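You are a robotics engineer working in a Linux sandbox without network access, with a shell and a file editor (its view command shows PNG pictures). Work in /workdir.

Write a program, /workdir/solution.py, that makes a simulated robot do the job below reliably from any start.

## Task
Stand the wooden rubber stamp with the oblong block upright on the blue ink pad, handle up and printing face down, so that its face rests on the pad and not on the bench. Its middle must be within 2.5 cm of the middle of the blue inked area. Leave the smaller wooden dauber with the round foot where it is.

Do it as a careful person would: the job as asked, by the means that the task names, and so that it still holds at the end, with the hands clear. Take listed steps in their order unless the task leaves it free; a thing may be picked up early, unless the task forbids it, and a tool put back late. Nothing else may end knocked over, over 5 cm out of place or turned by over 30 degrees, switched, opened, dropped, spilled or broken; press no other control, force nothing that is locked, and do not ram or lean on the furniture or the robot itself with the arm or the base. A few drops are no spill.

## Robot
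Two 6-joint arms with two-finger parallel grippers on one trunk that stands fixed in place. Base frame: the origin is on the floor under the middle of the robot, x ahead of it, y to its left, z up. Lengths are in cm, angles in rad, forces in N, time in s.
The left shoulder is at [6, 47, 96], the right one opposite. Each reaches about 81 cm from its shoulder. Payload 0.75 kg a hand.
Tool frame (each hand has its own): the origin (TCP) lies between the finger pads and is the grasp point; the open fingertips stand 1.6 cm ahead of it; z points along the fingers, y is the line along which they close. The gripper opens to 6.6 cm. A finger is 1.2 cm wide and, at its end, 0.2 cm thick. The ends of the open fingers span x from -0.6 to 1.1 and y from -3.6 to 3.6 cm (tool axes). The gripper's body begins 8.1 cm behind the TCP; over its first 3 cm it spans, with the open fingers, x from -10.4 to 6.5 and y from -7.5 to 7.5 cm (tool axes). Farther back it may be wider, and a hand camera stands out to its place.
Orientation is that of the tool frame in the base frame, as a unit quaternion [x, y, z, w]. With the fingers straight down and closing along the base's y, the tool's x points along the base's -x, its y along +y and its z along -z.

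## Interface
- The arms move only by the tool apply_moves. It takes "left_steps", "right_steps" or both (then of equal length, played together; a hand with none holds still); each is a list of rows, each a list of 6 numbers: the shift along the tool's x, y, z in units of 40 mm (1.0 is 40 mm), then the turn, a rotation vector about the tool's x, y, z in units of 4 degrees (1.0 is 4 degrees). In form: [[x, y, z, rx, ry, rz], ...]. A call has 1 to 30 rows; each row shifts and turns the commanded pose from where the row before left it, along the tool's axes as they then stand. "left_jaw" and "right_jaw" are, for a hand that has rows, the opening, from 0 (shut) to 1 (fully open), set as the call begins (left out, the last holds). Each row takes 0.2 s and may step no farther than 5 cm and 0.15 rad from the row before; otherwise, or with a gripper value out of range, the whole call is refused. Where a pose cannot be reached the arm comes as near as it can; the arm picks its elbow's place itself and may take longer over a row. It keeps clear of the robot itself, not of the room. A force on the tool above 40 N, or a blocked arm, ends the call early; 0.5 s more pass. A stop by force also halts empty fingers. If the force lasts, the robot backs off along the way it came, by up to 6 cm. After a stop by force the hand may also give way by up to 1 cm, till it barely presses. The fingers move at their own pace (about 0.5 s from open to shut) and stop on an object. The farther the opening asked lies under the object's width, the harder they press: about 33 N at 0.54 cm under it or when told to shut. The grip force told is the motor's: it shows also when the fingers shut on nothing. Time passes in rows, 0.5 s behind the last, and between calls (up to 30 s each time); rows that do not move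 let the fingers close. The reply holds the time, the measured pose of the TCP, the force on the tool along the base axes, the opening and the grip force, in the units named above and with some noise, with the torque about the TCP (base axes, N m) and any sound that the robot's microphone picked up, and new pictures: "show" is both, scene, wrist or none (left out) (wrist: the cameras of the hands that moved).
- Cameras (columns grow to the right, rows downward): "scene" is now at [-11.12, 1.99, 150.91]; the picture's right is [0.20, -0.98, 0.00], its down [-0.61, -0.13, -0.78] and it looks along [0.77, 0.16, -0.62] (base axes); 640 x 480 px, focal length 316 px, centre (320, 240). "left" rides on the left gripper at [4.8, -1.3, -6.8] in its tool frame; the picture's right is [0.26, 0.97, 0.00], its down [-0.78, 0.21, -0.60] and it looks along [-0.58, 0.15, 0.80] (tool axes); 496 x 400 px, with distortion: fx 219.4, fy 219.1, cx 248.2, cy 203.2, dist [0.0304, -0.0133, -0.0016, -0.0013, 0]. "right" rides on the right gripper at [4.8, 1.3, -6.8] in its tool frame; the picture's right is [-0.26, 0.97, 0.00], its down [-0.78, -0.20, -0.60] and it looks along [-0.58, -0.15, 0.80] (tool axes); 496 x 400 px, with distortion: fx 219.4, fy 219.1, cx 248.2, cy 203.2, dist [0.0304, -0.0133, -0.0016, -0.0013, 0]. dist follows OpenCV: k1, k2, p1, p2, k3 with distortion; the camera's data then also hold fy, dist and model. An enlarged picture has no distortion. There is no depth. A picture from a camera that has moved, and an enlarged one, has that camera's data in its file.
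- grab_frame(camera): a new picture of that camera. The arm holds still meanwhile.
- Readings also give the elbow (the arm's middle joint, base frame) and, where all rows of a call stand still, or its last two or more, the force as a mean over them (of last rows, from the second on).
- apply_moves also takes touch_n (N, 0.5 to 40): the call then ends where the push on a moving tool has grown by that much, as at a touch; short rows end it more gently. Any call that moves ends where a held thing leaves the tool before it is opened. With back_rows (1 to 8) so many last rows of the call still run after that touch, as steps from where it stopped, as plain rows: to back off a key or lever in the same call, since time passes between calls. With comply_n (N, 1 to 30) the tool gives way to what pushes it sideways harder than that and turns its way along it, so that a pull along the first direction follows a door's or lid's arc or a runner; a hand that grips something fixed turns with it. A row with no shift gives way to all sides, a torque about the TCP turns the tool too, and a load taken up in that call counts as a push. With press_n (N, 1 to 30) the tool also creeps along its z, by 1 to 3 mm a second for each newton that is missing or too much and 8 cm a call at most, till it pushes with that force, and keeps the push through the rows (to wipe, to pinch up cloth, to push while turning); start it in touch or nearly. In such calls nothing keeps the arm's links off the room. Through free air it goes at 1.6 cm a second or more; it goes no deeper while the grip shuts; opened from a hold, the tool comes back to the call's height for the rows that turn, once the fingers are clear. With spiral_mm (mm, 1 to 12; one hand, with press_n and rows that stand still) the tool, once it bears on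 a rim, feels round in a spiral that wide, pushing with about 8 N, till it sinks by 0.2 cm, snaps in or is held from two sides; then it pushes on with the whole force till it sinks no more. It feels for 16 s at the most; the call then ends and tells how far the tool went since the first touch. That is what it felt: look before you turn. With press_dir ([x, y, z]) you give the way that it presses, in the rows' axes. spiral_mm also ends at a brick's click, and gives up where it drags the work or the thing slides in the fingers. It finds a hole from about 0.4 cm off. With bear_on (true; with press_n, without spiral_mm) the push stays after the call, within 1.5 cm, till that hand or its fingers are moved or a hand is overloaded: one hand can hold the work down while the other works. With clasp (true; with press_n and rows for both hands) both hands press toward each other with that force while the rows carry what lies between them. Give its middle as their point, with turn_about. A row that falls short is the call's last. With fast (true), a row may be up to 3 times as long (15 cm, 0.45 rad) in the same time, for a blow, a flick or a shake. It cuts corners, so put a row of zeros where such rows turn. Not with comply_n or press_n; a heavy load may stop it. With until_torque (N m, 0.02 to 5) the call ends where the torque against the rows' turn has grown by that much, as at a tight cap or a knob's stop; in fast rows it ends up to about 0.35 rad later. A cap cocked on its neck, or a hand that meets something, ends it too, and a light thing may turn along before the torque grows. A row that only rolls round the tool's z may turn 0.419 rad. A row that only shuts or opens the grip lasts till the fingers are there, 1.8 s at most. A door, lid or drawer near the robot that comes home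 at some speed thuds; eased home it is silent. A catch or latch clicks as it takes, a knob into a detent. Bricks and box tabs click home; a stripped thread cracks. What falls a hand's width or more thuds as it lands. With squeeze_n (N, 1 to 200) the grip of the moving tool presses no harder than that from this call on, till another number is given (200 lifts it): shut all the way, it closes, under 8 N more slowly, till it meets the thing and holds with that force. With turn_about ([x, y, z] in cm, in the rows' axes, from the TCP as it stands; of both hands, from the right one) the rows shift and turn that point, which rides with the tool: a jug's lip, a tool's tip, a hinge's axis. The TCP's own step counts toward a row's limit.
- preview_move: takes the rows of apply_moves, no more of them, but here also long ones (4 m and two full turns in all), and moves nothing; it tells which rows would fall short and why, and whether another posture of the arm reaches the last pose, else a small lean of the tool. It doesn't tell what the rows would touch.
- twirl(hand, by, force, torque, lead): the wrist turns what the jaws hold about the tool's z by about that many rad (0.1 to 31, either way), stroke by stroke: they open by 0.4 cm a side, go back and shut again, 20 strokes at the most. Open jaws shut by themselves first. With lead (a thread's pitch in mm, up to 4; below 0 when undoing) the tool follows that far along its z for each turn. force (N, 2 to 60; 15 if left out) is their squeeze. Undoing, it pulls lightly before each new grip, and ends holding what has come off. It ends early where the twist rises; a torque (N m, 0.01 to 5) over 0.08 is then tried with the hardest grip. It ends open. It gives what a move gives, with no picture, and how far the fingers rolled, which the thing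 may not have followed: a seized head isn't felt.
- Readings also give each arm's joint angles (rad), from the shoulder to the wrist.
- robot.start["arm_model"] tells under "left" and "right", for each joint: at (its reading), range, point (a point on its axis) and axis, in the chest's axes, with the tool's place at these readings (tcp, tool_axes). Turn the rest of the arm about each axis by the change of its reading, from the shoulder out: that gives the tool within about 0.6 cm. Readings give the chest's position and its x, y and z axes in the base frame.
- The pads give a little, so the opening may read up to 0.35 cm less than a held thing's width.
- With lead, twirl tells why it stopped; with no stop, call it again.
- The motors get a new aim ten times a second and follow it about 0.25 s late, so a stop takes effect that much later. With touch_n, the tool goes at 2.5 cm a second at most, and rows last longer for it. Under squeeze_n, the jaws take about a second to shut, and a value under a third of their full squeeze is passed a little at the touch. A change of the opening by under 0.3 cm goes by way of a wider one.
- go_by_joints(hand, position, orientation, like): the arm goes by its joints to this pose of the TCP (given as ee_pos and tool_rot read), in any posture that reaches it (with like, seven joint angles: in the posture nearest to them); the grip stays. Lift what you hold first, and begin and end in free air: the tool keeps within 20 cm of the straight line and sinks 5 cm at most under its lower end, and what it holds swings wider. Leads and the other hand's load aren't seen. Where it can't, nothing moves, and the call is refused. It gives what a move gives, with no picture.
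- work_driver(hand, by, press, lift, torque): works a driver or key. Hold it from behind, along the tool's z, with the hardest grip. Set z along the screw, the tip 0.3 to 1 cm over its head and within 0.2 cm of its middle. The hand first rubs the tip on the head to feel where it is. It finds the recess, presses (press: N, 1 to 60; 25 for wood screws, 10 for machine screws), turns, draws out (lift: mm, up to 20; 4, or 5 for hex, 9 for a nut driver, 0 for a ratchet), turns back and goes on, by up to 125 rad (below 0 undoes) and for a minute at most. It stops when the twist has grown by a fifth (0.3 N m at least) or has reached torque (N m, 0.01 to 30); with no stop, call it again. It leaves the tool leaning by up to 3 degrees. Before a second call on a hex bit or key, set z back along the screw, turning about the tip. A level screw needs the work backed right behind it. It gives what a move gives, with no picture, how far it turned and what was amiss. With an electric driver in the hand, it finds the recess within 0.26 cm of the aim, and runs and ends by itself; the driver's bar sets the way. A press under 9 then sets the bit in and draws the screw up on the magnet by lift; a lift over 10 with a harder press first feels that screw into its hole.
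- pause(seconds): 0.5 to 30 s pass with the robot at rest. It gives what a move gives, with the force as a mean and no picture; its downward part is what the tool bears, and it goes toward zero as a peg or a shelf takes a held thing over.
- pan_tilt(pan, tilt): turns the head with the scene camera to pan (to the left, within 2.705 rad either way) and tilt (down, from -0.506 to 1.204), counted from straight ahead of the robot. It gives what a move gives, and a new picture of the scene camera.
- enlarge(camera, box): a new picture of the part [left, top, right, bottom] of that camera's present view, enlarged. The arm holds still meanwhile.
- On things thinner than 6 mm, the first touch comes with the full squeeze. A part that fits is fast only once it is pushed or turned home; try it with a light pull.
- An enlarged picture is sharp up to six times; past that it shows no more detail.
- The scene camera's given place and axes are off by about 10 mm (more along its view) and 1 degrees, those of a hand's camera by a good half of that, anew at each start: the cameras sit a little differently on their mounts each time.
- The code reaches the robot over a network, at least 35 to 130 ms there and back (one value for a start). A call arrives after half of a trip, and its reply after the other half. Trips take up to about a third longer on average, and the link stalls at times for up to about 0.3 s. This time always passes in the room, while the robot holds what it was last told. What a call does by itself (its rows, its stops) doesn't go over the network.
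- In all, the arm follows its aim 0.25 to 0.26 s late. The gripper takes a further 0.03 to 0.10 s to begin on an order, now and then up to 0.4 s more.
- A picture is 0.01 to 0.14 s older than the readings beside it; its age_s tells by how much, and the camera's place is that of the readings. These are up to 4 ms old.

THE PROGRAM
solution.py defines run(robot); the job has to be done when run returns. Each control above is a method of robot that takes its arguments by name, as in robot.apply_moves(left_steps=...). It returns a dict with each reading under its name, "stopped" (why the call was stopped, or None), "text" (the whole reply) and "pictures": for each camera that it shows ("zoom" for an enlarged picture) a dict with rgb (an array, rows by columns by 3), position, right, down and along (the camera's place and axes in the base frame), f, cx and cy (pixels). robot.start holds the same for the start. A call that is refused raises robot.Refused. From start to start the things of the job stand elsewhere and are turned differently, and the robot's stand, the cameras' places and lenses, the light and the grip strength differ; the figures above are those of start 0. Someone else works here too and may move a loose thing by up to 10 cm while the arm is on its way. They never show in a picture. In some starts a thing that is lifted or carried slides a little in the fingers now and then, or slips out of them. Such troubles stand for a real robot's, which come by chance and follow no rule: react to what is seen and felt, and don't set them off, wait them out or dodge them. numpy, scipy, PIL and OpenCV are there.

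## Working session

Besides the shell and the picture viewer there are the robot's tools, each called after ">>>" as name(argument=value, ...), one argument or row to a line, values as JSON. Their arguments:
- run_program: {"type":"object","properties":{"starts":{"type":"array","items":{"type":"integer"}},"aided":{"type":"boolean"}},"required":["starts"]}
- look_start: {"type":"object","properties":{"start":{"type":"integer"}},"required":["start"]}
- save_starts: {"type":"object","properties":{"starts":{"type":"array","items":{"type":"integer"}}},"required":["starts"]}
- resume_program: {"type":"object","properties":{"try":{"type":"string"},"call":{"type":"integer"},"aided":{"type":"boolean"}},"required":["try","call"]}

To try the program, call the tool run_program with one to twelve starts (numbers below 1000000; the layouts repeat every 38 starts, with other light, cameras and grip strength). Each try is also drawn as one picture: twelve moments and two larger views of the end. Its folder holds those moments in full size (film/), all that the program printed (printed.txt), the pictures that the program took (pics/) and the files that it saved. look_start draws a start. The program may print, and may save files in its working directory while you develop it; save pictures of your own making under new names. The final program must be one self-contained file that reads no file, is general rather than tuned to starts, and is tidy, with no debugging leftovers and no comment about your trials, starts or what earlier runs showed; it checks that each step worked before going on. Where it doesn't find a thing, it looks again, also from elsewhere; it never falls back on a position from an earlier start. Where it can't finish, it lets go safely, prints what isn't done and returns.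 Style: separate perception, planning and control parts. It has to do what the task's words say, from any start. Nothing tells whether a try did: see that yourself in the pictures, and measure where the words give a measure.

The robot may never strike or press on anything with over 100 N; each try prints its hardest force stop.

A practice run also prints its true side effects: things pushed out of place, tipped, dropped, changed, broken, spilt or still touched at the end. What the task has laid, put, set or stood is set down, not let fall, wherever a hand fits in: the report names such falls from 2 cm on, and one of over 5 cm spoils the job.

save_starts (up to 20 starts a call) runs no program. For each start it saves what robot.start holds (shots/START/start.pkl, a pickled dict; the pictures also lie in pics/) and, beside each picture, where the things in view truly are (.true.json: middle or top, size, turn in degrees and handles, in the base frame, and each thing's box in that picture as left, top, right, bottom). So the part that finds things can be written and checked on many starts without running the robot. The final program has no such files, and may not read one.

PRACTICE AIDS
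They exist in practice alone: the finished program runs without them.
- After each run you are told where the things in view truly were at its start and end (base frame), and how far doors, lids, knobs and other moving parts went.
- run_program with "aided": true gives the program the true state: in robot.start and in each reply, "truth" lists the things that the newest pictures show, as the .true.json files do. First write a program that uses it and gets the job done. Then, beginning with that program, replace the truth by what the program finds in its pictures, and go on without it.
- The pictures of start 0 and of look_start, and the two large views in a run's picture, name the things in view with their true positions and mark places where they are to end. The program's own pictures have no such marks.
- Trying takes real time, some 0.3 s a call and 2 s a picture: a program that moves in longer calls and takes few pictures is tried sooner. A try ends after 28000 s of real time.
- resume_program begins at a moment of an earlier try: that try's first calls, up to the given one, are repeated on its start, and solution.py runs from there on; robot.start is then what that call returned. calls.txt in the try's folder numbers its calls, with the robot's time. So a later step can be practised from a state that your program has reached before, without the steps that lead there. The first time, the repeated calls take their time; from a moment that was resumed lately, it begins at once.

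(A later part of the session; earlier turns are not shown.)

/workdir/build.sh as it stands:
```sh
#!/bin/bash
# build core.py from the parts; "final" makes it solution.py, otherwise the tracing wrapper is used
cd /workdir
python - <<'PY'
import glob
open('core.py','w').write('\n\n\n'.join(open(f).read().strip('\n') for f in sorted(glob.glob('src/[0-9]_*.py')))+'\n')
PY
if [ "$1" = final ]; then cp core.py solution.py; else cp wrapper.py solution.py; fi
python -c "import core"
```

```bash
cd /workdir && cat src/4_control.py
```

```text
# ======================================================================================
# Control
# ======================================================================================

# How far each joint comes to rest from its command, when it last moved down and up.
FRICTION_LAG = np.array([[0.003, 0.034, 0.002, 0.002, 0.012, 0.002],
                         [-0.003, -0.002, -0.012, -0.002, 0.002, -0.002]])
MILD_STOP = 45
EMPTY_OPENING = 0.8
LEAST_MATCH = 0.62
HOVER = (10.0, 1.0)  # back along the fingers and up
APPROACH = ((3.0, 2.0, 0.7), (0.8, 0.9, 0.45), (0.0, 0.0, 0.35))  # back, up and tolerance
MOST_ROUNDS, MOST_TOUCH_UPS = 14, 2


class Setback(Exception):
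    """A step did not work out, so the bench has to be looked at anew."""


class PadMissed(Setback):
    """The hand did not see the pad where the head had seen it."""


class Arm:
    """Moves one arm through postures, making up for the friction in its joints."""

    def __init__(self, robot, side):
        self.robot, self.side = robot, side
        self.read(robot.start)
        self.command, self.aim = self.reading, self.joints
        self.lag, self.way = FRICTION_LAG.copy(), np.zeros(6, int)
        self.slack = Slack()
        self.mount = inv(self.reading) @ camera_pose(robot.start["pictures"][side])

    def read(self, reply):
        self.reading = pose(Rotation.from_quat(reply[f"{self.side}_tool_rot"]).as_matrix(),
                            reply[f"{self.side}_ee_pos"])
        mirror = -SIDES[self.side]
        self.joints = np.delete(reply[f"{self.side}_joint angles"], 2) * (mirror, 1, 1, mirror, 1, mirror)
        self.opening = reply[f"{self.side}_gripper_width"]

    @property
    def tool(self):
        return self.slack.as_seen(self.reading)

    def send(self, aims, opening=None):
        """Lead the commanded joints through the aims; False if a mild force stop cut that short."""
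        frames = [self.command]
        for aim in aims + aims[-1:]:
            frames += waypoints(frames[-1], tool_pose(self.side, aim), 4.5, 0.14)
        changes = [inv(before) @ after for before, after in zip(frames, frames[1:])]
        rows = [np.r_[change[:3, 3] / 4, rotvec_of(change[:3, :3]) / (4 * DEG)].tolist() for change in changes]
        jaw = {} if opening is None else {f"{self.side}_jaw": opening / FULL_OPENING}
        for first in range(0, len(rows), 30):
            try:
                reply = self.robot.apply_moves(**{f"{self.side}_steps": rows[first:first + 30]}, **jaw)
            except self.robot.Refused as refusal:
                self.command = frames[first]
                raise Setback(f"a move was refused ({refusal})") from refusal
            self.read(reply)
            if reply["stopped"] or "commanded pose is now" in reply["text"]:
                self.command, self.aim = self.reading, self.joints
                force = re.search(r"limit at (\d+) N", reply["stopped"] or "")
                if force and int(force[1]) <= MILD_STOP:
                    return False
                raise Setback(reply["stopped"] or "the arm fell short of its aim")
        self.command, self.aim = frames[-1], aims[-1]
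        return True

    def aims_for(self, postures):
        aims, last = [], self.joints
        for joints in postures:
            moves = np.abs(joints - last) > 0.001
            self.way, last = np.where(moves, joints > last, self.way), np.where(moves, joints, last)
            aims.append(joints - self.lag[self.way, range(6)])
        return aims

    def play(self, postures, opening=None):
        """Go through the postures. Near full stretch, friction alone trips the force stop,
        so the move goes on after a mild stop for as long as the arm gets anywhere."""
        stalls = 0
        for _ in range(25):
            before = self.joints
            if self.send(self.aims_for(postures), opening):
                self.lag[self.way, range(6)] = self.joints - self.aim
                self.lag = np.clip(self.lag, FRICTION_LAG - 0.022, FRICTION_LAG + 0.022)
                return
            stalls = stalls + 1 if norm(self.joints - before) < 0.008 else 0
            if stalls > 3:
                break
            postures = postures[np.argmin(norm(postures - self.joints, axis=1)) + 1:] or postures[-1:]
        raise Setback("something holds the arm back")

    def glide(self, tool, step=0.6):
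        self.play([posture(self.side, self.slack.as_read(frame)) for frame in waypoints(self.tool, tool, step, 0.06)])

    def rise(self, height):
        """Lift the hand by the shoulder, whose friction may swallow much of the first go."""
        top = self.reading[2, 3] + height
        for _ in range(3):
            self.play([raised(self.side, self.joints, lift) for lift in np.linspace(0, height, int(height) + 3)[1:]])
            height = top - self.reading[2, 3]
            if height < 0.7:
                return

    def creep(self, height):
        self.send([raised(self.side, self.aim, height * share) for share in (0.5, 1)])

    def set_opening(self, opening):
        if not any(self.send([self.aim] * 3, opening) for _ in range(3)):
            raise Setback("something holds the fingers back")

    def look(self):
        """What the hand's camera sees, in the tool frame, with the fingers masked."""
        reply = self.robot.grab_frame(camera=self.side)
        view = View(reply["pictures"][self.side], self.mount)
        view.hide(finger_parts(self.opening, whole=True), np.eye(4), 0.1)
        return view

    def hold_high(self, azimuth, dip, position):
        """Swing the open hand to a pose well above the bench, given as for the left arm."""
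        sign = SIDES[self.side]
        tool = pose(hand_rotation(sign * azimuth * DEG, dip * DEG), np.multiply(position, (1, sign, 1)))
        for _ in range(2):
            with suppress(Setback):
                self.play(sweep(self.side, self.joints, posture(self.side, tool)), FULL_OPENING)
                return

    def park(self):
        self.hold_high(-10, 70, (36, 48, 110))

    def calibrate(self):
        """Find how the camera sits on the hand, from the fingers against changing backgrounds."""
        views = [View(self.robot.start["pictures"][self.side], self.mount)]
        for azimuth, dip, x, y in ((-25, 78, 42, 32), (-10, 70, 38, 46), (-30, 85, 48, 26), (-5, 80, 48, 40),
                                   (0, 88, 50, 50), (-45, 75, 46, 20)):
            self.hold_high(azimuth, dip, (x, y, 110))
            views.append(self.look())
            mount = calibrate_mount(views) if len(views) > 2 else None
            if mount is not None:
                self.mount = mount
                return


class Surveyor:
    """Finds the pad and the stamp with the head, or else from above with a hand."""

    def __init__(self, robot, arms):
        self.robot, self.arms = robot, arms

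    def survey(self):
        for pan in (0.03, 0.45, -0.35):
            scene = self.study("scene", self.robot.pan_tilt(pan=pan, tilt=0.75))
            if scene:
                return scene
        for side, arm in self.arms.items():
            arm.hold_high(-20, 88, (48, 26, 112))
            scene = self.study(side, self.robot.grab_frame(camera=side))
            arm.park()
            if scene:
                return scene
        return None

    def study(self, camera, reply):
        picture = reply["pictures"][camera]
        lens = Lens(picture, camera_pose(picture))

        def enlarged(middle, share):
            half = lens.size * np.clip(share, 1 / 6, 1) / 2
            middle = np.clip(middle, half, lens.size - half)
            corners = [int(round(edge)) for edge in (*(middle - half), *(middle + half))]
            return self.robot.enlarge(camera=camera, box=corners)["pictures"]["zoom"]

        def find(spots, locate):
            found = best([])
            for spot in spots:
                close = enlarged(lens.project(spot), 28 * lens.pixels_per_cm(spot) / lens.size[0])
                found = best([found, locate(View(close, lens.frame, wide.cast), spot)])
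                if found.match > 0.8:
                    break
            return found.frame if found.match > LEAST_MATCH else None

        if camera == "scene":
            picture = side_by_side(*(enlarged(lens.size * (across, 0.5), 0.5) for across in (0.25, 0.75)))
        wide = View(picture, lens.frame)
        pad = find(candidate_spots(wide, wide.ink(), ROUGH_BENCH_HEIGHT + INK_HEIGHT, 4, 80), locate_pad)
        if pad is None:
            return None
        stamp = find(candidate_spots(wide, wide.wood(), pad[2, 3] + 0.5, 5, 50),
                     lambda view, spot: locate_stamp(view, spot, pad))
        if stamp is None:
            return None
        bench = BenchMap(wide, pad, stamp)
        return Scene(pad, bench.on_top(stamp, lens.frame[:3, 3]), bench)


class Transfer:
    """One leg: take the stamp, carry it and set it down, checking each step by sight and feel."""

    def __init__(self, arms, planner, leg, failures):
        self.arms, self.planner, self.scene, self.leg, self.failures = arms, planner, planner.scene, leg, failures
        self.held = None

    @property
    def arm(self):
        return self.arms[self.leg.side]

    def carry_out(self, pad_confirmed):
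        self.hover()
        self.approach()
        self.take()
        self.set_down(self.carry(pad_confirmed))
        self.let_go()

    def grasp_pose(self, back, up):
        tool = self.scene.stamp @ self.leg.grasp.tool
        return shifted(tool, up * Z - back * tool[:3, 2])

    def sight(self, view, shape, mask, frame, anchor, shift, trust):
        """Correct the arm's slack from a thing in the hand's view; False if it isn't where it was."""
        guess = inv(self.arm.tool) @ frame
        seen = track(view, shape, mask, guess, shift, 0.035 * shift)
        jump = norm(placed(seen.frame, anchor) - placed(guess, anchor))
        twist = norm(rotvec_of(seen.frame[:3, :3] @ guess[:3, :3].T))
        if seen.match < LEAST_MATCH or jump > 1.8 * shift or twist > 16 * DEG:
            return False
        self.arm.slack.learn(self.arm.reading, frame, seen.frame, anchor, trust)
        return True

    def sight_stamp(self, shift, trust):
        view = self.arm.look()
        if shift < 2:
            hide_case(view, *(inv(self.arm.tool) @ frame for frame in (self.scene.pad, self.scene.stamp)))
        if not self.sight(view, STAMP, view.wood(), self.scene.stamp, self.leg.grasp.pinch, shift, trust):
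            raise Setback("the stamp is not where it was")

    def hover(self):
        """Look at the stamp from a hand's breadth away, and plan again with the slack so found."""
        for attempt in range(3):
            arm, hovering = self.arm, self.grasp_pose(*HOVER)
            arm.play(self.planner.route(arm.side, arm.joints, hovering), self.leg.grasp.opening)
            self.sight_stamp(3.2, 0.8)
            for other in self.arms.values():
                other.slack.borrow(arm.slack)
            if attempt < 2:
                self.leg = self.planner.next_leg(self.failures, arm.side) or self.leg
            if self.arm is not arm:
                arm.park()
            elif norm(self.grasp_pose(*HOVER)[:3, 3] - hovering[:3, 3]) < 4:
                return

    def approach(self):
        self.arm.set_opening(self.leg.grasp.opening)
        for back, up, tolerance in APPROACH:
            target = self.grasp_pose(back, up)
            for attempt in range(4):
                self.arm.glide(target)
                self.sight_stamp(1.0 + 0.15 * back, 0.25 * up)
                miss = norm(self.arm.tool[:3, 3] - target[:3, 3])
                pinch = placed(inv(self.arm.tool) @ self.scene.stamp, self.leg.grasp.pinch)
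                if miss < tolerance or (attempt and between_pads(pinch)):
                    break
            else:
                if miss > 2.5 * tolerance:
                    raise Setback("the hand does not get to the stamp")

    def take(self):
        self.arm.set_opening(0)
        if abs(self.arm.opening - self.leg.grasp.width + 0.15) > 0.55:
            raise Setback("the fingers missed the stamp")
        self.held = inv(self.leg.grasp.grip)
        self.arm.rise(HEADWAY)

    def check_hold(self):
        """Measure how the stamp sits in the fingers; gives the view with the stamp masked."""
        view = self.arm.look()
        if self.arm.opening < EMPTY_OPENING:
            raise Setback("the stamp slipped out of the fingers")
        seen = track_held(view, self.held, self.leg.grasp.pinch)
        if seen.match < LEAST_MATCH:
            raise Setback("the stamp sits oddly in the fingers")
        self.held = seen.frame
        view.hide(STAMP.parts, self.held, 0.3)
        return view

    def haul(self, tool):
        """Carry the stamp a stretch toward the tool pose; True if that was the whole way."""
        route = self.planner.route(self.leg.side, self.arm.joints, tool, self.held)
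        stretch = self.planner.safe_stretch(self.leg.side, route)
        self.arm.play(stretch)
        return len(stretch) == len(route)

    def carry(self, pad_confirmed):
        """Bring the stamp over its place, till it hangs there as it is to rest; gives the tool's pose at rest."""
        placement, arrivals = None, 0
        pad_seen = lean(self.scene.stamp) < 20 * DEG and self.scene.offset < 7  # Then the stamp marked its place.
        for _ in range(40):
            view = self.check_hold()
            if arrivals and placement.on_pad and not pad_seen:
                if not (self.sight(view, INK, view.ink(), self.scene.pad, np.zeros(3), 2.5, 0.7) or pad_confirmed):
                    raise PadMissed("the hand does not see the pad where it was")
                pad_seen, arrivals = True, 0
            placement = self.planner.placement_as_held(self.leg, self.held, placement and placement.tool)
            if placement is None:
                raise Setback("no place is within reach with this hold")
            target = shifted(placement.tool, 2.5 * Z)
            if placement.on_pad and not pad_seen:
                target = self.planner.pad_viewpoint(self.leg.side, placement, view)
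            elif len(waypoints(self.arm.tool, target, 0.5 + 0.3 * arrivals, (4 + arrivals) * DEG)) == 1:
                return placement.tool
            arrivals = arrivals + 1 if self.haul(target) else 0
        raise Setback("the stamp does not get to its place")

    def set_down(self, tool):
        for height in (1.7, 1.1):
            self.arm.glide(shifted(tool, height * Z), 0.3)
        self.touch_down(tool[2, 3])

    def touch_down(self, height):
        """Sink in small steps till the arm stops following; that is expected with the tool at the height."""
        arm, shortfall = self.arm, 0.0
        while shortfall < (0.4 if arm.tool[2, 3] < height + 0.8 else 1.0):
            before = arm.tool[2, 3]
            if before < height - 2.5:
                break
            arm.creep(-0.3)
            shortfall = max(0.0, shortfall + 0.26 - (before - arm.tool[2, 3]))
        arm.creep(shortfall)

    def let_go(self):
        arm = self.arm
        upright = self.held is not None and lean(arm.tool @ self.held) < 40 * DEG
        arm.set_opening(FULL_OPENING if upright else self.leg.grasp.opening)
        self.held = None
        arm.rise(2.5)
        arm.glide(shifted(arm.tool, 4 * Z - 4 * arm.tool[:3, 2]), 1.2)

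    def break_off(self):
        """Put down what is held, on a bare spot if one is in reach, and lift the hand clear."""
        arm, grasp = self.arm, self.leg.grasp
        if self.held is not None and arm.opening > EMPTY_OPENING:
            spot = self.planner.placement(arm.side, grasp.grip, grasp.width, arm.tool, on_pad=(False,))
            with suppress(Setback):
                arm.rise(1.5)
                if spot:
                    arm.play(self.planner.route(arm.side, arm.joints, self.at_rest(spot.tool, 2.5), self.held))
            with suppress(Setback):
                self.set_down(self.at_rest(arm.tool))
        for _ in range(3):
            with suppress(Setback):
                self.let_go()
                return

    def at_rest(self, tool, air=0.0):
        """The tool pose, raised or lowered till the held stamp has so much air under it."""
        air -= self.planner.clearance(placed(tool @ self.held, STAMP_POINTS), self.scene.bench.heights)
        return shifted(tool, air * Z)


def run(robot):
    arms = {side: Arm(robot, side) for side in SIDES}
    slacks = {side: arm.slack for side, arm in arms.items()}
    surveyor = Surveyor(robot, arms)
    for arm in arms.values():
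        arm.calibrate()
        arm.park()
    scene, failures, touch_ups, pad_confirmed = surveyor.survey(), [], 0, False
    for _ in range(MOST_ROUNDS):
        if scene is None or scene.done or (scene.standing and touch_ups == MOST_TOUCH_UPS):
            break
        touch_ups += scene.standing
        planner = Planner(scene, slacks)
        leg = planner.next_leg(failures)
        if leg is None:  # The head may have misjudged the distance, so let a hand go and look.
            for slack in slacks.values():
                slack.doubt = min(slack.doubt + 2, 8)
            continue
        transfer = Transfer(arms, planner, leg, failures)
        try:
            transfer.carry_out(pad_confirmed)
        except Setback as setback:
            print(f"Starting over: {setback}.")
            transfer.break_off()
            pad_confirmed |= isinstance(setback, PadMissed)  # by the head, in the survey that follows
        transfer.arm.park()
        before, scene = scene, surveyor.survey()
        unmoved = scene and norm(placed(scene.stamp, KNOB) - placed(before.stamp, KNOB)) < 1.5
        failures = failures + [transfer.leg] if unmoved else []
    if scene is None:
        print("Not done: the stamp or the ink pad is nowhere to be seen.")
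    elif scene.standing:
        print(f"Done: the stamp stands on the pad, {scene.offset:.1f} cm from the middle of the ink.")
    else:
        print("Not done: the stamp could not be stood on the middle of the ink pad.")
```

```bash
cd /workdir && ls scramble.txt 2>&1; ./build.sh final && wc -l solution.py && cat tracer.py wrapper.py res.py brief.sh && python -m pyflakes solution.py; awk 'length>120' solution.py | wc -l
```

```text
ls: cannot access 'scramble.txt': No such file or directory
1359 solution.py
"""dev only: wraps core with tracing"""
import pickle,time,functools,traceback,cv2,numpy as np
import core
from core import *
np.set_printoptions(precision=2,suppress=True,linewidth=200)
F=None;ST={'n':0,'truth':None,'k':0}
def T(*a): print(*a,file=F,flush=True)
def eul(t):
    z=t[:3,2];az=heading(z);dip=np.arcsin(-z[2]);r=rotvec_of(hand_rotation(az,dip).T@t[:3,:3])[2]
    return '%s az%.0f dip%.0f roll%.0f'%(t[:3,3],az/DEG,dip/DEG,r/DEG)
def sdesc(s): return 'mid %s yaw %.0f tilt %.0f roll %.0f'%(placed(s,STAMP_MIDDLE),nearest_rest(s)[1]/DEG,lean(s)/DEG,np.arcsin(s[2,0])/DEG)
class Log:
    def __init__(s,robot): s._r=robot;s.start=robot.start;s.Refused=robot.Refused;s.log=[('start',{},robot.start)]
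    def __getattr__(s,n):
        f=getattr(s._r,n)
        def g(**kw):
            r=f(**kw);s.log.append((n,kw,r));ST['n']+=1
            if n=='apply_moves':
                sd='left' if 'left_steps' in kw else 'right'
                extra=[l for l in r['text'].split('\n') if not l.startswith(('left_','right_','left joints allow','right joints allow','chest','clock','head'))]
                T('      #%d t%.1f %s rows%d p%s F%s w%.2f/%.0f'%(ST['n'],r['clock'],sd[0],len(kw[sd+'_steps']),r[sd+'_ee_pos'],np.round(r[sd+'_ft_force']).astype(int),r[sd+'_gripper_width'],r[sd+'_finger_force']),extra or '')
            for t in r.get('truth') or []:
                if t['name']=='rubber stamp':
                    d=(t['centre'],t['yaw'],t['tilt'],t['foot_top_z'][0])
                    if d!=ST['truth']: T('      TRUE stamp',*d);ST['truth']=d
                if t['name']=='ink pad' and 'top' in t and (t['top'],t['yaw'])!=ST.get('pad'): ST['pad']=(t['top'],t['yaw']);T('      TRUE pad',*ST['pad'])
            return r
        return g
def hook(owner,name,after=None,before=None):
    f=getattr(owner,name)
    @functools.wraps(f)
    def g(*a,**k):
        if before: before(*a,**k)
        t=time.process_time();r=f(*a,**k);ST['dt']=time.process_time()-t
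        if after: after(r,*a,**k)
        return r
    setattr(owner,name,g)
def overlay(view,shape,frame,mask,guess=None):
    im=np.clip(view.image[...,::-1],0,255).astype(np.uint8).copy()
    for m,c in ((view.hidden,(255,128,0)),(mask,(0,0,255)),(view.silhouette(shape,frame),(0,255,0))):
        b=border(m);im[b[:,1],b[:,0]]=c
    cv2.imwrite('ov_%03d%s.jpg'%(ST['n'],'' if shape is STAMP else 'p'),im)
def a_track(r,view,shape,mask,guess,*a,**k):
    if ST.get('inheld'): return
    p=KNOB if shape is STAMP else np.zeros(3)
    T('    track#%d %s match %.3f at %s jump %s twist %s'%(ST['n'],'stamp' if shape is STAMP else 'pad',r.match,placed(r.frame,p),placed(r.frame,p)-placed(guess,p),rotvec_of(r.frame[:3,:3]@guess[:3,:3].T)/DEG));overlay(view,shape,r.frame,mask)
def a_held(r,view,held,pinch):
    ST['inheld']=0
    T('    held#%d match %.3f pinch %s twist %s'%(ST['n'],r.match,placed(r.frame,pinch),rotvec_of(r.frame[:3,:3]@held[:3,:3].T)/DEG));overlay(view,STAMP,r.frame,view.wood())
def a_leg(r,self,*a,**k):
    if r is None: return T('  LEG none')
    p=self.placement(r.side,r.grasp.grip,r.grasp.width)
    T('  LEG %s %s cost %.1f (grasp %.1f) open %.1f %s -> %s %s [%.1fs]'%(r.side,'knob' if r.grasp.width>2 else 'block',r.cost,r.grasp.cost,r.grasp.opening,eul(self.scene.stamp@r.grasp.tool),'PAD' if p.on_pad else 'relay',eul(p.tool),ST['dt']))
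def install():
    hook(core,'track',a_track);hook(core,'track_held',a_held,lambda *a:ST.update(inheld=1))
    hook(core,'calibrate_mount',lambda r,v:T('  mount',None if r is None else r[:3,3]-v[0].frame[:3,3]))
    hook(core,'locate_pad',lambda r,v,s:T('  pad match %.3f'%r.match,r.frame[:3,3],'yaw %.0f'%(heading(r.frame[:3,0])/DEG)))
    hook(core,'locate_stamp',lambda r,v,s,p:(T('  STAMP match %.3f'%r.match,sdesc(r.frame)),overlay(v,STAMP,r.frame,v.wood())))
    hook(Planner,'__init__',lambda r,s,*a:T('  planner %d relays [%.1fs]'%(len(s.relays),ST['dt'])))
    hook(Planner,'next_leg',a_leg)
    hook(Slack,'learn',lambda r,s,*a:T('    slack',s.shift,rotvec_of(s.rotation)/DEG))
    hook(Planner,'placement_as_held',lambda r,s,*a:T('    placement',r and '%s cost %.1f %s; stamp %s'%('PAD' if r.on_pad else 'relay',r.cost,eul(r.tool),sdesc(r.tool@a[1]))))
    hook(Arm,'play',lambda r,s,p,*a,**k:T('        err',s.reading[:3,3]-tool_pose(s.side,p[-1])[:3,3],'dq',np.round((s.joints-p[-1])*1e3).astype(int),'way',s.way,'lag',np.round(s.lag[s.way,range(6)]*1e3).astype(int)))
    for n in ('hover','approach','take','carry','set_down','let_go','break_off'): hook(Transfer,n,before=lambda *a,n=n,**k:T('  --',n))
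    hook(Transfer,'touch_down',lambda r,s,h:T('    touched at %.2f'%(s.arm.tool[2,3]-h)))
    core.print=lambda *a:(print(*a),T('PRINT',*a))
def scramble(robot):
    """dev only: lose or misplace the stamp once, to exercise the recovery"""
    import os
    if not os.path.exists('/workdir/scramble.txt'): return
    rng=np.random.default_rng(int(abs(sum(robot.start['left_ee_pos']))*1000))
    mode=rng.choice(open('/workdir/scramble.txt').read().split());T('PRINT scramble',mode);left=[1]
    haul,carry,set_down=Transfer.haul,Transfer.carry,Transfer.set_down
    def drop(s):
        left.clear();s.arm.set_opening(4.5);s.arm.set_opening(0);raise Setback('TEST drop')
    def h(s,tool):
        if left and mode in('plate','way'):
            route=s.planner.route(s.leg.side,s.arm.joints,tool,s.held);b=s.scene.bench
            mids=np.array([placed(s.arm.slack.as_seen(tool_pose(s.leg.side,j))@s.held,STAMP_MIDDLE) for j in route])
            over=np.flatnonzero(b.at(cv2.erode(b.heights,disk(8)),mids)>b.level+3)
            k=rng.choice(over) if mode=='plate' and len(over) else int(rng.uniform(0.35,0.95)*len(route))
            s.arm.play(route[:k+1]);drop(s)
        return haul(s,tool)
    def sd(s,tool):
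        if left and lean(tool@s.held)<0.5:
            if mode=='pad': drop(s)
            left.clear();a=rng.uniform(0,6.28);tool=shifted(tool,s.scene.pad[:3,:3]@(2.6*np.cos(a),2.0*np.sin(a),0));s.arm.glide(shifted(tool,2.5*Z))
        set_down(s,tool)
    Transfer.haul,Transfer.set_down=h,sd
def run(robot):
    global F
    F=open('trace.txt','w');install();scramble(robot);robot=Log(robot)
    try: core.run(robot)
    except BaseException:
        T(traceback.format_exc());print('CRASH',traceback.format_exc().strip().split('\n')[-1])
    finally: pickle.dump(robot.log,open('log.pkl','wb'))
import sys; sys.path.insert(0,'/workdir')
import tracer
def run(robot): tracer.run(robot)
"""one line per run: true end state from the trace"""
import sys,re,numpy as np
for d in sys.argv[1:]:
    t=open(d+'/trace.txt').read();S=re.findall(r'TRUE stamp (\[.*\]) (\S+) (\S+) (\S+)',t);P=re.findall(r'TRUE pad (\[.*\]) (\S+)',t)
    s,p0,p1=(np.array(eval(x)) for x in (S[-1][0],P[0][0],P[-1][0]))
    print(d[5:],(re.findall(r'scramble (\w+)',t) or [''])[0],'off %.1f tilt %s foot %s | pad moved %.1f turned %.0f | legs %d'%(np.linalg.norm((s-p1)[:2]),S[-1][2],S[-1][3],np.linalg.norm(p1-p0),(float(P[-1][1])-float(P[0][1])+180)%360-180,t.count('-- take')),[x[:26] for x in re.findall(r'Starting over: (.*)',t)])
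#!/bin/bash
for d in "$@"; do echo "== $d stops=$(grep -c 'stopped in' $d/trace.txt)"; grep -E 'LEG|PRINT|touched|Error|mount None|STAMP' $d/trace.txt | uniq | cut -c1-175; done
0
python3.13: No module named pyflakes
```

>>> run_program(
  starts=[114],
)

```text
start 114: the program ran to its end; ended at 106 s after 68 calls; force stops 0; side effects: none; picture: runs/018_start114/film.png
truly, at the start (base frame, cm): rubber stamp middle [62.0, 10.8, 86.6], turned 0.0 degrees; ink pad top [56.4, 34.5, 86.4], turned -143.0 degrees; ink pad middle [58.6, 31.6, 85.8], turned -143.0 degrees
truly, at the end (base frame, cm): rubber stamp middle [56.3, 34.5, 90.3], turned -144.0 degrees; ink pad top [56.4, 34.5, 86.4], turned -143.0 degrees; ink pad middle [58.6, 31.6, 85.8], turned -143.0 degrees
truly, parts that move: pulse button slides from 0 (shut) to 4 (open) mm: -0 at the start, -0 to -0 on the way, -0 at the end
Starting over: the stamp is not where it was.
Done: the stamp stands on the pad, 0.3 cm from the middle of the ink.
```

View /workdir/runs/018_start114/film.png

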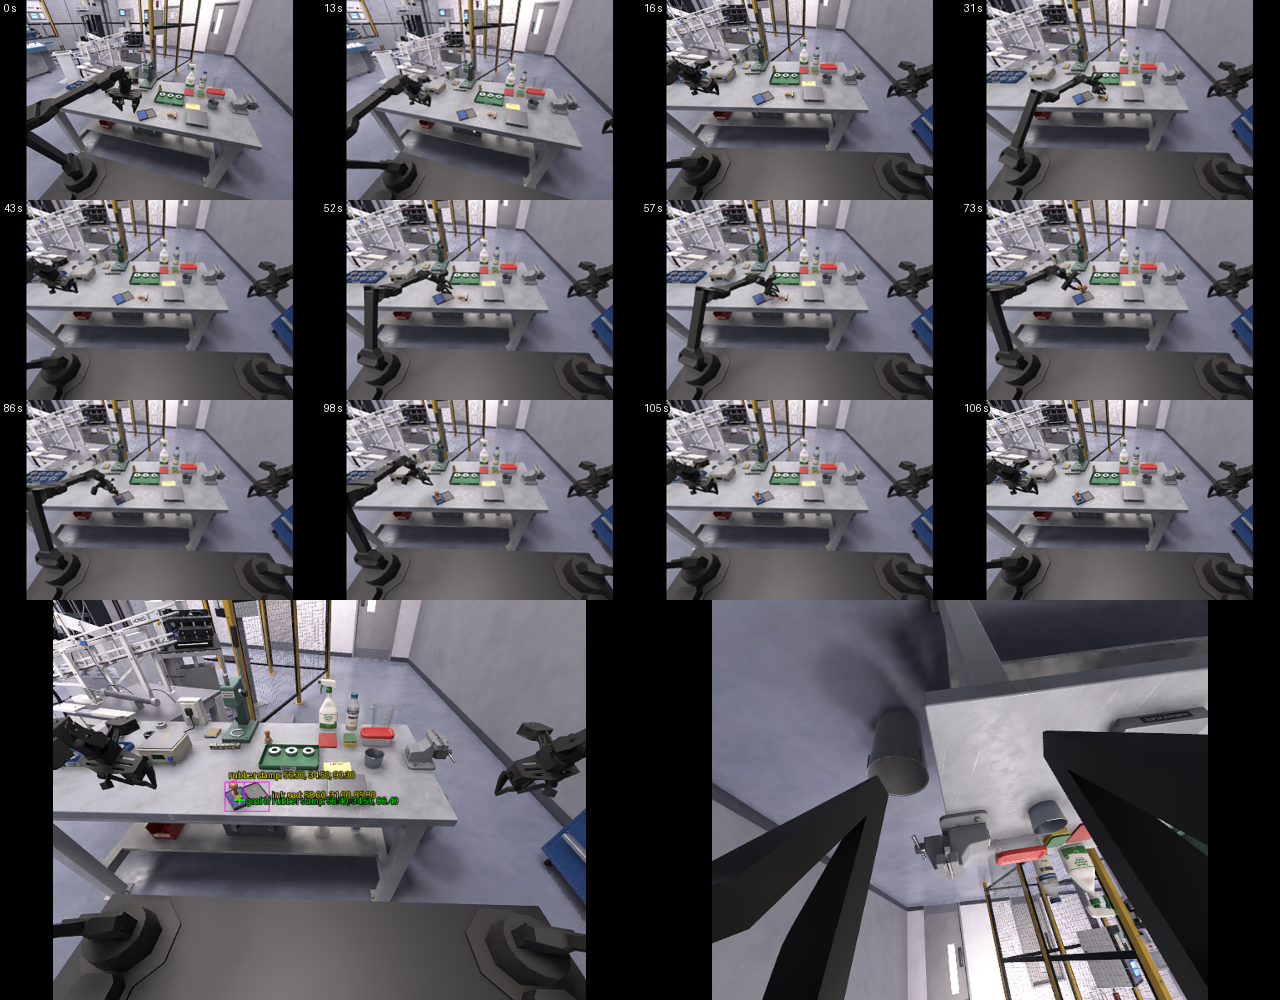

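```bash
cd /workdir && ./brief.sh runs/017_start97 runs/017_start67 runs/017_start56; ls runs | tr '\n' ' '; python res.py runs/01[1-7]_*
```

```text
== runs/017_start97 stops=2
PRINT scramble plate
  STAMP match 0.910 mid [70.81 -4.51 87.73] yaw -3 tilt 92 roll -13
  LEG right block cost 10.8 (grasp 3.9) open 4.2 [67.93 -7.73 90.04] az30 dip41 roll7 -> relay [ 59.89 -43.47  88.75] az45 dip29 roll0 [0.8s]
  LEG right block cost 10.4 (grasp 3.9) open 4.2 [67.93 -7.73 90.04] az30 dip41 roll7 -> relay [ 59.89 -43.47  88.75] az45 dip29 roll0 [0.8s]
PRINT Starting over: TEST drop.
  STAMP match 0.852 mid [ 69.51 -20.78  88.2 ] yaw 43 tilt 109 roll -71
  LEG right knob cost 2.6 (grasp 0.6) open 5.2 [ 63.45 -17.94  91.2 ] az-27 dip35 roll-0 -> PAD [59.26 -3.41 93.55] az25 dip33 roll157 [0.6s]
  LEG right knob cost 2.9 (grasp 0.1) open 5.2 [ 63.54 -17.91  91.23] az-42 dip42 roll-0 -> PAD [59.17 -3.01 93.5 ] az-15 dip29 roll175 [0.7s]
PRINT Starting over: stopped in row 25 (right hand): the held thing left the tool; the commanded pose is now the measured one.
  STAMP match 0.701 mid [ 77.13 -10.35  88.25] yaw -74 tilt 109 roll -71
  LEG none
PRINT Not done: the stamp could not be stood on the middle of the ink pad.
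== runs/017_start67 stops=0
PRINT scramble way
  STAMP match 0.895 mid [59.55 -5.94 86.3 ] yaw -1 tilt 90 roll -0
  LEG left knob cost 4.4 (grasp 1.9) open 5.2 [59.36 -3.24 87.01] az-61 dip42 roll0 -> PAD [53.65  5.22 92.68] az-95 dip40 roll139 [1.1s]
  LEG left knob cost 6.0 (grasp 2.5) open 5.2 [59.33 -3.26 87.01] az-56 dip42 roll0 -> PAD [53.68  5.23 92.66] az-99 dip38 roll133 [1.1s]
PRINT Starting over: TEST drop.
  STAMP match 0.796 mid [58.48 13.57 87.32] yaw 28 tilt 103 roll -74
  LEG left knob cost 0.1 (grasp 0.1) open 5.2 [57.33 15.69 87.32] az-62 dip50 roll0 -> PAD [53.17  4.49 92.31] az4 dip27 roll180 [0.3s]
PRINT Starting over: the stamp is not where it was.
  STAMP match 0.796 mid [58.39 13.55 87.4 ] yaw 28 tilt 103 roll -74
  LEG left knob cost 1.4 (grasp 0.0) open 5.2 [57.28 15.62 87.23] az-62 dip38 roll0 -> PAD [53.28  4.5  92.37] az4 dip39 roll-180 [0.3s]
PRINT Starting over: the stamp is not where it was.
  STAMP match 0.796 mid [58.5  13.57 87.31] yaw 28 tilt 103 roll -74
  LEG left knob cost 2.8 (grasp 0.5) open 5.2 [57.13 15.99 87.42] az-57 dip35 roll0 -> PAD [53.    4.52 92.62] az-1 dip42 roll173 [0.6s]
PRINT Starting over: the stamp is not where it was.
  STAMP match 0.791 mid [58.44 13.56 87.36] yaw 28 tilt 103 roll -74
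  LEG left knob cost 3.8 (grasp 0.4) open 5.2 [57.33 15.69 87.36] az-77 dip50 roll-0 -> PAD [53.13  4.5  92.35] az9 dip26 roll-164 [0.6s]
  LEG left knob cost 3.8 (grasp 0.4) open 5.2 [57.33 15.69 87.36] az-77 dip50 roll-0 -> PAD [53.13  4.5  92.35] az9 dip26 roll-164 [0.8s]
    touched at 0.47
  STAMP match 0.934 mid [53.04  3.98 90.14] yaw 163 tilt 0 roll 0
PRINT Done: the stamp stands on the pad, 0.7 cm from the middle of the ink.
== runs/017_start56 stops=6
PRINT scramble plate
  STAMP match 0.894 mid [69.06  0.4  88.75] yaw 1 tilt 90 roll -0
  LEG right block cost 9.1 (grasp 2.0) open 4.2 [66.   -2.94 89.56] az21 dip38 roll-0 -> relay [61.81 -4.24 89.55] az30 dip38 roll0 [0.8s]
  LEG right block cost 7.3 (grasp 0.7) open 4.2 [66.39 -2.78 89.27] az16 dip42 roll0 -> relay [63.24 -4.11 89.26] az45 dip42 roll-0 [0.8s]
PRINT Starting over: TEST drop.
  STAMP match 0.879 mid [76.49 -1.15 88.78] yaw -30 tilt 90 roll -0
  LEG none
  LEG right block cost 30.8 (grasp 8.4) open 4.2 [71.86 -2.83 90.63] az15 dip38 roll0 -> relay [62.73 -4.63 90.63] az45 dip38 roll-0 [0.8s]
  LEG none
PRINT Starting over: the hand does not get to the stamp.
  STAMP match 0.880 mid [76.52 -1.15 88.76] yaw -30 tilt 90 roll -0
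  LEG none
  LEG right block cost 32.2 (grasp 8.4) open 4.2 [71.89 -2.83 90.61] az15 dip38 roll0 -> relay [62.73 -4.63 90.62] az45 dip38 roll-0 [0.8s]
  LEG none
PRINT Starting over: the stamp is not where it was.
  STAMP match 0.884 mid [76.53 -1.15 88.76] yaw -30 tilt 90 roll 0
  LEG none
  LEG right block cost 35.2 (grasp 5.3) open 4.2 [72.19 -2.7  90.36] az10 dip38 roll0 -> relay [62.95 -4.41 90.36] az45 dip38 roll-0 [0.7s]
  LEG none
PRINT Starting over: the hand does not get to the stamp.
  STAMP match 0.885 mid [76.53 -1.15 88.75] yaw -30 tilt 90 roll -0
  LEG none
  LEG right block cost 35.6 (grasp 8.4) open 4.2 [71.9  -2.84 90.6 ] az15 dip38 roll0 -> relay [62.73 -4.63 90.61] az45 dip38 roll-0 [0.8s]
  LEG none
PRINT Starting over: the hand does not get to the stamp.
  STAMP match 0.876 mid [76.54 -1.15 88.75] yaw -30 tilt 90 roll 0
PRINT Not done: the stamp could not be stood on the middle of the ink pad.
003_start0 004_start0 005_start0 005_start20 005_start6 006_start1 006_start11 006_start13 006_start14 006_start16 006_start18 006_start24 006_start25 006_start27 006_start34 006_start5 006_start7 007_start11 007_start24 007_start34 008_start11 008_start13 008_start16 008_start24 009_start0 009_start1 009_start11 009_start13 009_start14 009_start16 009_start18 009_start2 009_start27 009_start3 009_start4 009_start7 010_start10 010_start12 010_start13 010_start15 010_start16 010_start17 010_start18 010_start19 010_start3 010_start7 010_start8 010_start9 011_start19 012_start10 012_start12 012_start13 012_start15 012_start16 012_start17 012_start18 012_start3 012_start5 012_start7 012_start8 012_start9 013_start20 013_start21 013_start22 013_start23 013_start25 013_start26 013_start28 013_start29 013_start30 013_start31 013_start32 013_start6 014_start33 014_start35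 014_start36 014_start37 014_start38 014_start39 014_start40 014_start42 014_start49 014_start52 014_start62 014_start65 015_start36 016_start41 016_start43 016_start45 016_start46 016_start47 016_start50 016_start51 016_start54 016_start55 016_start57 016_start59 016_start67 017_start46 017_start51 017_start56 017_start57 017_start59 017_start67 017_start75 017_start80 017_start88 017_start92 017_start93 017_start97 018_start114 011_start19  off 0.3 tilt 0 foot 86.4 | pad moved 0.3 turned 0 | legs 2 []
012_start10  off 0.5 tilt 0 foot 86.4 | pad moved 0.0 turned 0 | legs 2 []
012_start12  off 0.7 tilt 0 foot 86.4 | pad moved 0.0 turned 0 | legs 2 ['the stamp is not where it ']
012_start13  off 0.0 tilt 0 foot 86.4 | pad moved 0.1 turned -1 | legs 3 ['stopped in row 9 (right ha']
012_start15  off 0.8 tilt 0 foot 86.4 | pad moved 0.0 turned 0 | legs 1 []
012_start16  off 0.6 tilt 0 foot 86.4 | pad moved 0.0 turned 0 | legs 2 ['the stamp is not where it ']
012_start17  off 0.3 tilt 0 foot 86.4 | pad moved 0.0 turned 0 | legs 2 []
012_start18  off 0.5 tilt 0 foot 86.4 | pad moved 0.0 turned 0 | legs 2 []
012_start3  off 0.2 tilt 0 foot 86.4 | pad moved 0.2 turned 1 | legs 1 []
012_start5  off 0.6 tilt 0 foot 86.4 | pad moved 0.6 turned -4 | legs 1 []
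012_start7  off 0.7 tilt 0 foot 86.4 | pad moved 0.0 turned 0 | legs 2 ['the stamp is not where it ']
012_start8  off 0.3 tilt 0 foot 86.4 | pad moved 0.0 turned 0 | legs 3 ['the stamp is not where it ']
012_start9  off 0.4 tilt 0 foot 86.4 | pad moved 0.1 turned 0 | legs 1 []
013_start20  off 0.6 tilt 0 foot 86.4 | pad moved 0.0 turned 0 | legs 1 []
013_start21  off 0.3 tilt 0 foot 86.4 | pad moved 0.8 turned 11 | legs 2 []
013_start22  off 0.4 tilt 0 foot 86.4 | pad moved 0.0 turned 0 | legs 1 []
013_start23  off 0.8 tilt 0 foot 86.4 | pad moved 0.0 turned -1 | legs 1 []
013_start25  off 0.5 tilt 0 foot 86.4 | pad moved 0.3 turned 1 | legs 1 []
013_start26  off 0.1 tilt 0 foot 86.4 | pad moved 0.0 turned 0 | legs 1 []
013_start28  off 0.4 tilt 0 foot 86.4 | pad moved 0.0 turned 0 | legs 1 []
013_start29  off 0.8 tilt 0 foot 86.4 | pad moved 0.0 turned 0 | legs 2 ['the stamp is not where it ']
013_start30  off 1.1 tilt 0 foot 86.4 | pad moved 0.0 turned 0 | legs 1 []
013_start31  off 0.2 tilt 0 foot 86.4 | pad moved 0.0 turned 0 | legs 1 []
013_start32  off 0.2 tilt 0 foot 86.4 | pad moved 0.0 turned 0 | legs 1 []
013_start6  off 0.6 tilt 0 foot 86.4 | pad moved 0.0 turned 0 | legs 1 ['the stamp is not where it ']
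014_start33  off 0.8 tilt 0 foot 86.4 | pad moved 0.1 turned 0 | legs 2 []
014_start35  off 0.1 tilt 0 foot 86.4 | pad moved 0.0 turned 0 | legs 2 []
014_start36  off 18.1 tilt 89 foot 84.9 | pad moved 0.0 turned 0 | legs 0 ['the stamp is not where it ']
014_start37  off 0.4 tilt 0 foot 86.4 | pad moved 0.0 turned 0 | legs 2 ['the stamp is not where it ']
014_start38  off 0.5 tilt 0 foot 86.4 | pad moved 0.0 turned 0 | legs 1 ['the stamp is not where it ']
014_start39  off 0.6 tilt 0 foot 86.4 | pad moved 0.0 turned 0 | legs 1 []
014_start40  off 0.3 tilt 0 foot 86.4 | pad moved 0.4 turned 0 | legs 1 []
014_start42  off 0.4 tilt 0 foot 86.4 | pad moved 0.0 turned 0 | legs 2 []
014_start49  off 0.6 tilt 0 foot 86.4 | pad moved 0.0 turned 0 | legs 2 []
014_start52  off 1.1 tilt 0 foot 86.4 | pad moved 1.0 turned 8 | legs 2 []
014_start62  off 0.3 tilt 0 foot 86.4 | pad moved 0.0 turned 0 | legs 1 []
014_start65  off 0.8 tilt 0 foot 86.4 | pad moved 0.0 turned 0 | legs 1 []
015_start36 off off 0.4 tilt 0 foot 86.4 | pad moved 0.0 turned 0 | legs 2 ['the stamp is not where it ']
016_start41 off off 0.4 tilt 0 foot 86.4 | pad moved 0.1 turned 2 | legs 2 []
016_start43 way off 0.4 tilt 0 foot 86.4 | pad moved 0.0 turned 0 | legs 3 ['TEST drop.']
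016_start45 plate off 0.8 tilt 0 foot 86.4 | pad moved 0.0 turned 0 | legs 2 ['TEST drop.']
016_start46 off off 1.2 tilt 0 foot 86.4 | pad moved 0.0 turned 0 | legs 4 ['the pad is not where it wa', 'the pad is not where it wa']
016_start47 plate off 0.3 tilt 0 foot 86.4 | pad moved 1.1 turned -3 | legs 2 ['TEST drop.']
016_start50 plate off 1.2 tilt 0 foot 86.4 | pad moved 0.0 turned 0 | legs 3 ['TEST drop.']
016_start51 off off 0.2 tilt 0 foot 86.4 | pad moved 0.4 turned 0 | legs 4 ['the pad is not where it wa']
016_start54 way off 0.4 tilt 0 foot 86.4 | pad moved 0.4 turned 0 | legs 3 ['TEST drop.']
016_start55 plate off 0.1 tilt 0 foot 86.4 | pad moved 0.0 turned 0 | legs 2 ['TEST drop.']
016_start57 off off 43.0 tilt 0 foot 85.0 | pad moved 0.1 turned 0 | legs 12 ['the hand does not get to t', 'the stamp is not where it ', 'the pad is not where it wa', 'the pad is not where it wa', 'the pad is not where it wa', 'the pad is not where it wa', 'the pad is not where it wa', 'the pad is not where it wa', 'the pad is not where it wa', 'the pad is not where it wa', 'the pad is not where it wa', 'the pad is not where it wa']
016_start59 pad off 0.1 tilt 0 foot 86.4 | pad moved 2.7 turned 27 | legs 3 ['TEST drop.']
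016_start67 way off 0.9 tilt 0 foot 86.4 | pad moved 0.0 turned 0 | legs 3 ['TEST drop.', 'the pad is not where it wa']
017_start46 off off 1.4 tilt 0 foot 86.4 | pad moved 0.0 turned 0 | legs 2 []
017_start51 off off 0.3 tilt 0 foot 86.4 | pad moved 0.4 turned 0 | legs 3 ['the stamp is not where it ']
017_start56 plate off 21.7 tilt 89 foot 84.9 | pad moved 0.0 turned 0 | legs 1 ['TEST drop.', 'the hand does not get to t', 'the stamp is not where it ', 'the hand does not get to t', 'the hand does not get to t']
017_start57 off off 0.8 tilt 0 foot 86.4 | pad moved 0.0 turned 0 | legs 3 []
017_start59 pad off 1.0 tilt 0 foot 86.4 | pad moved 1.4 turned 9 | legs 3 ['the hand does not get to t', 'TEST drop.']
017_start67 way off 1.0 tilt 0 foot 86.4 | pad moved 0.1 turned -1 | legs 2 ['TEST drop.', 'the stamp is not where it ', 'the stamp is not where it ', 'the stamp is not where it ']
017_start75 plate off 0.3 tilt 0 foot 86.4 | pad moved 0.0 turned 0 | legs 2 ['TEST drop.']
017_start80 way off 0.4 tilt 0 foot 86.4 | pad moved 0.0 turned 0 | legs 2 ['TEST drop.']
017_start88 plate off 0.4 tilt 0 foot 86.4 | pad moved 0.0 turned 0 | legs 2 ['TEST drop.']
017_start92 plate off 0.8 tilt 0 foot 86.4 | pad moved 0.0 turned 0 | legs 3 ['TEST drop.']
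017_start93 way off 0.1 tilt 0 foot 86.4 | pad moved 0.0 turned 0 | legs 2 ['TEST drop.']
017_start97 plate off 18.6 tilt 108 foot 83.1 | pad moved 2.1 turned 17 | legs 2 ['TEST drop.', 'stopped in row 25 (right h']
```

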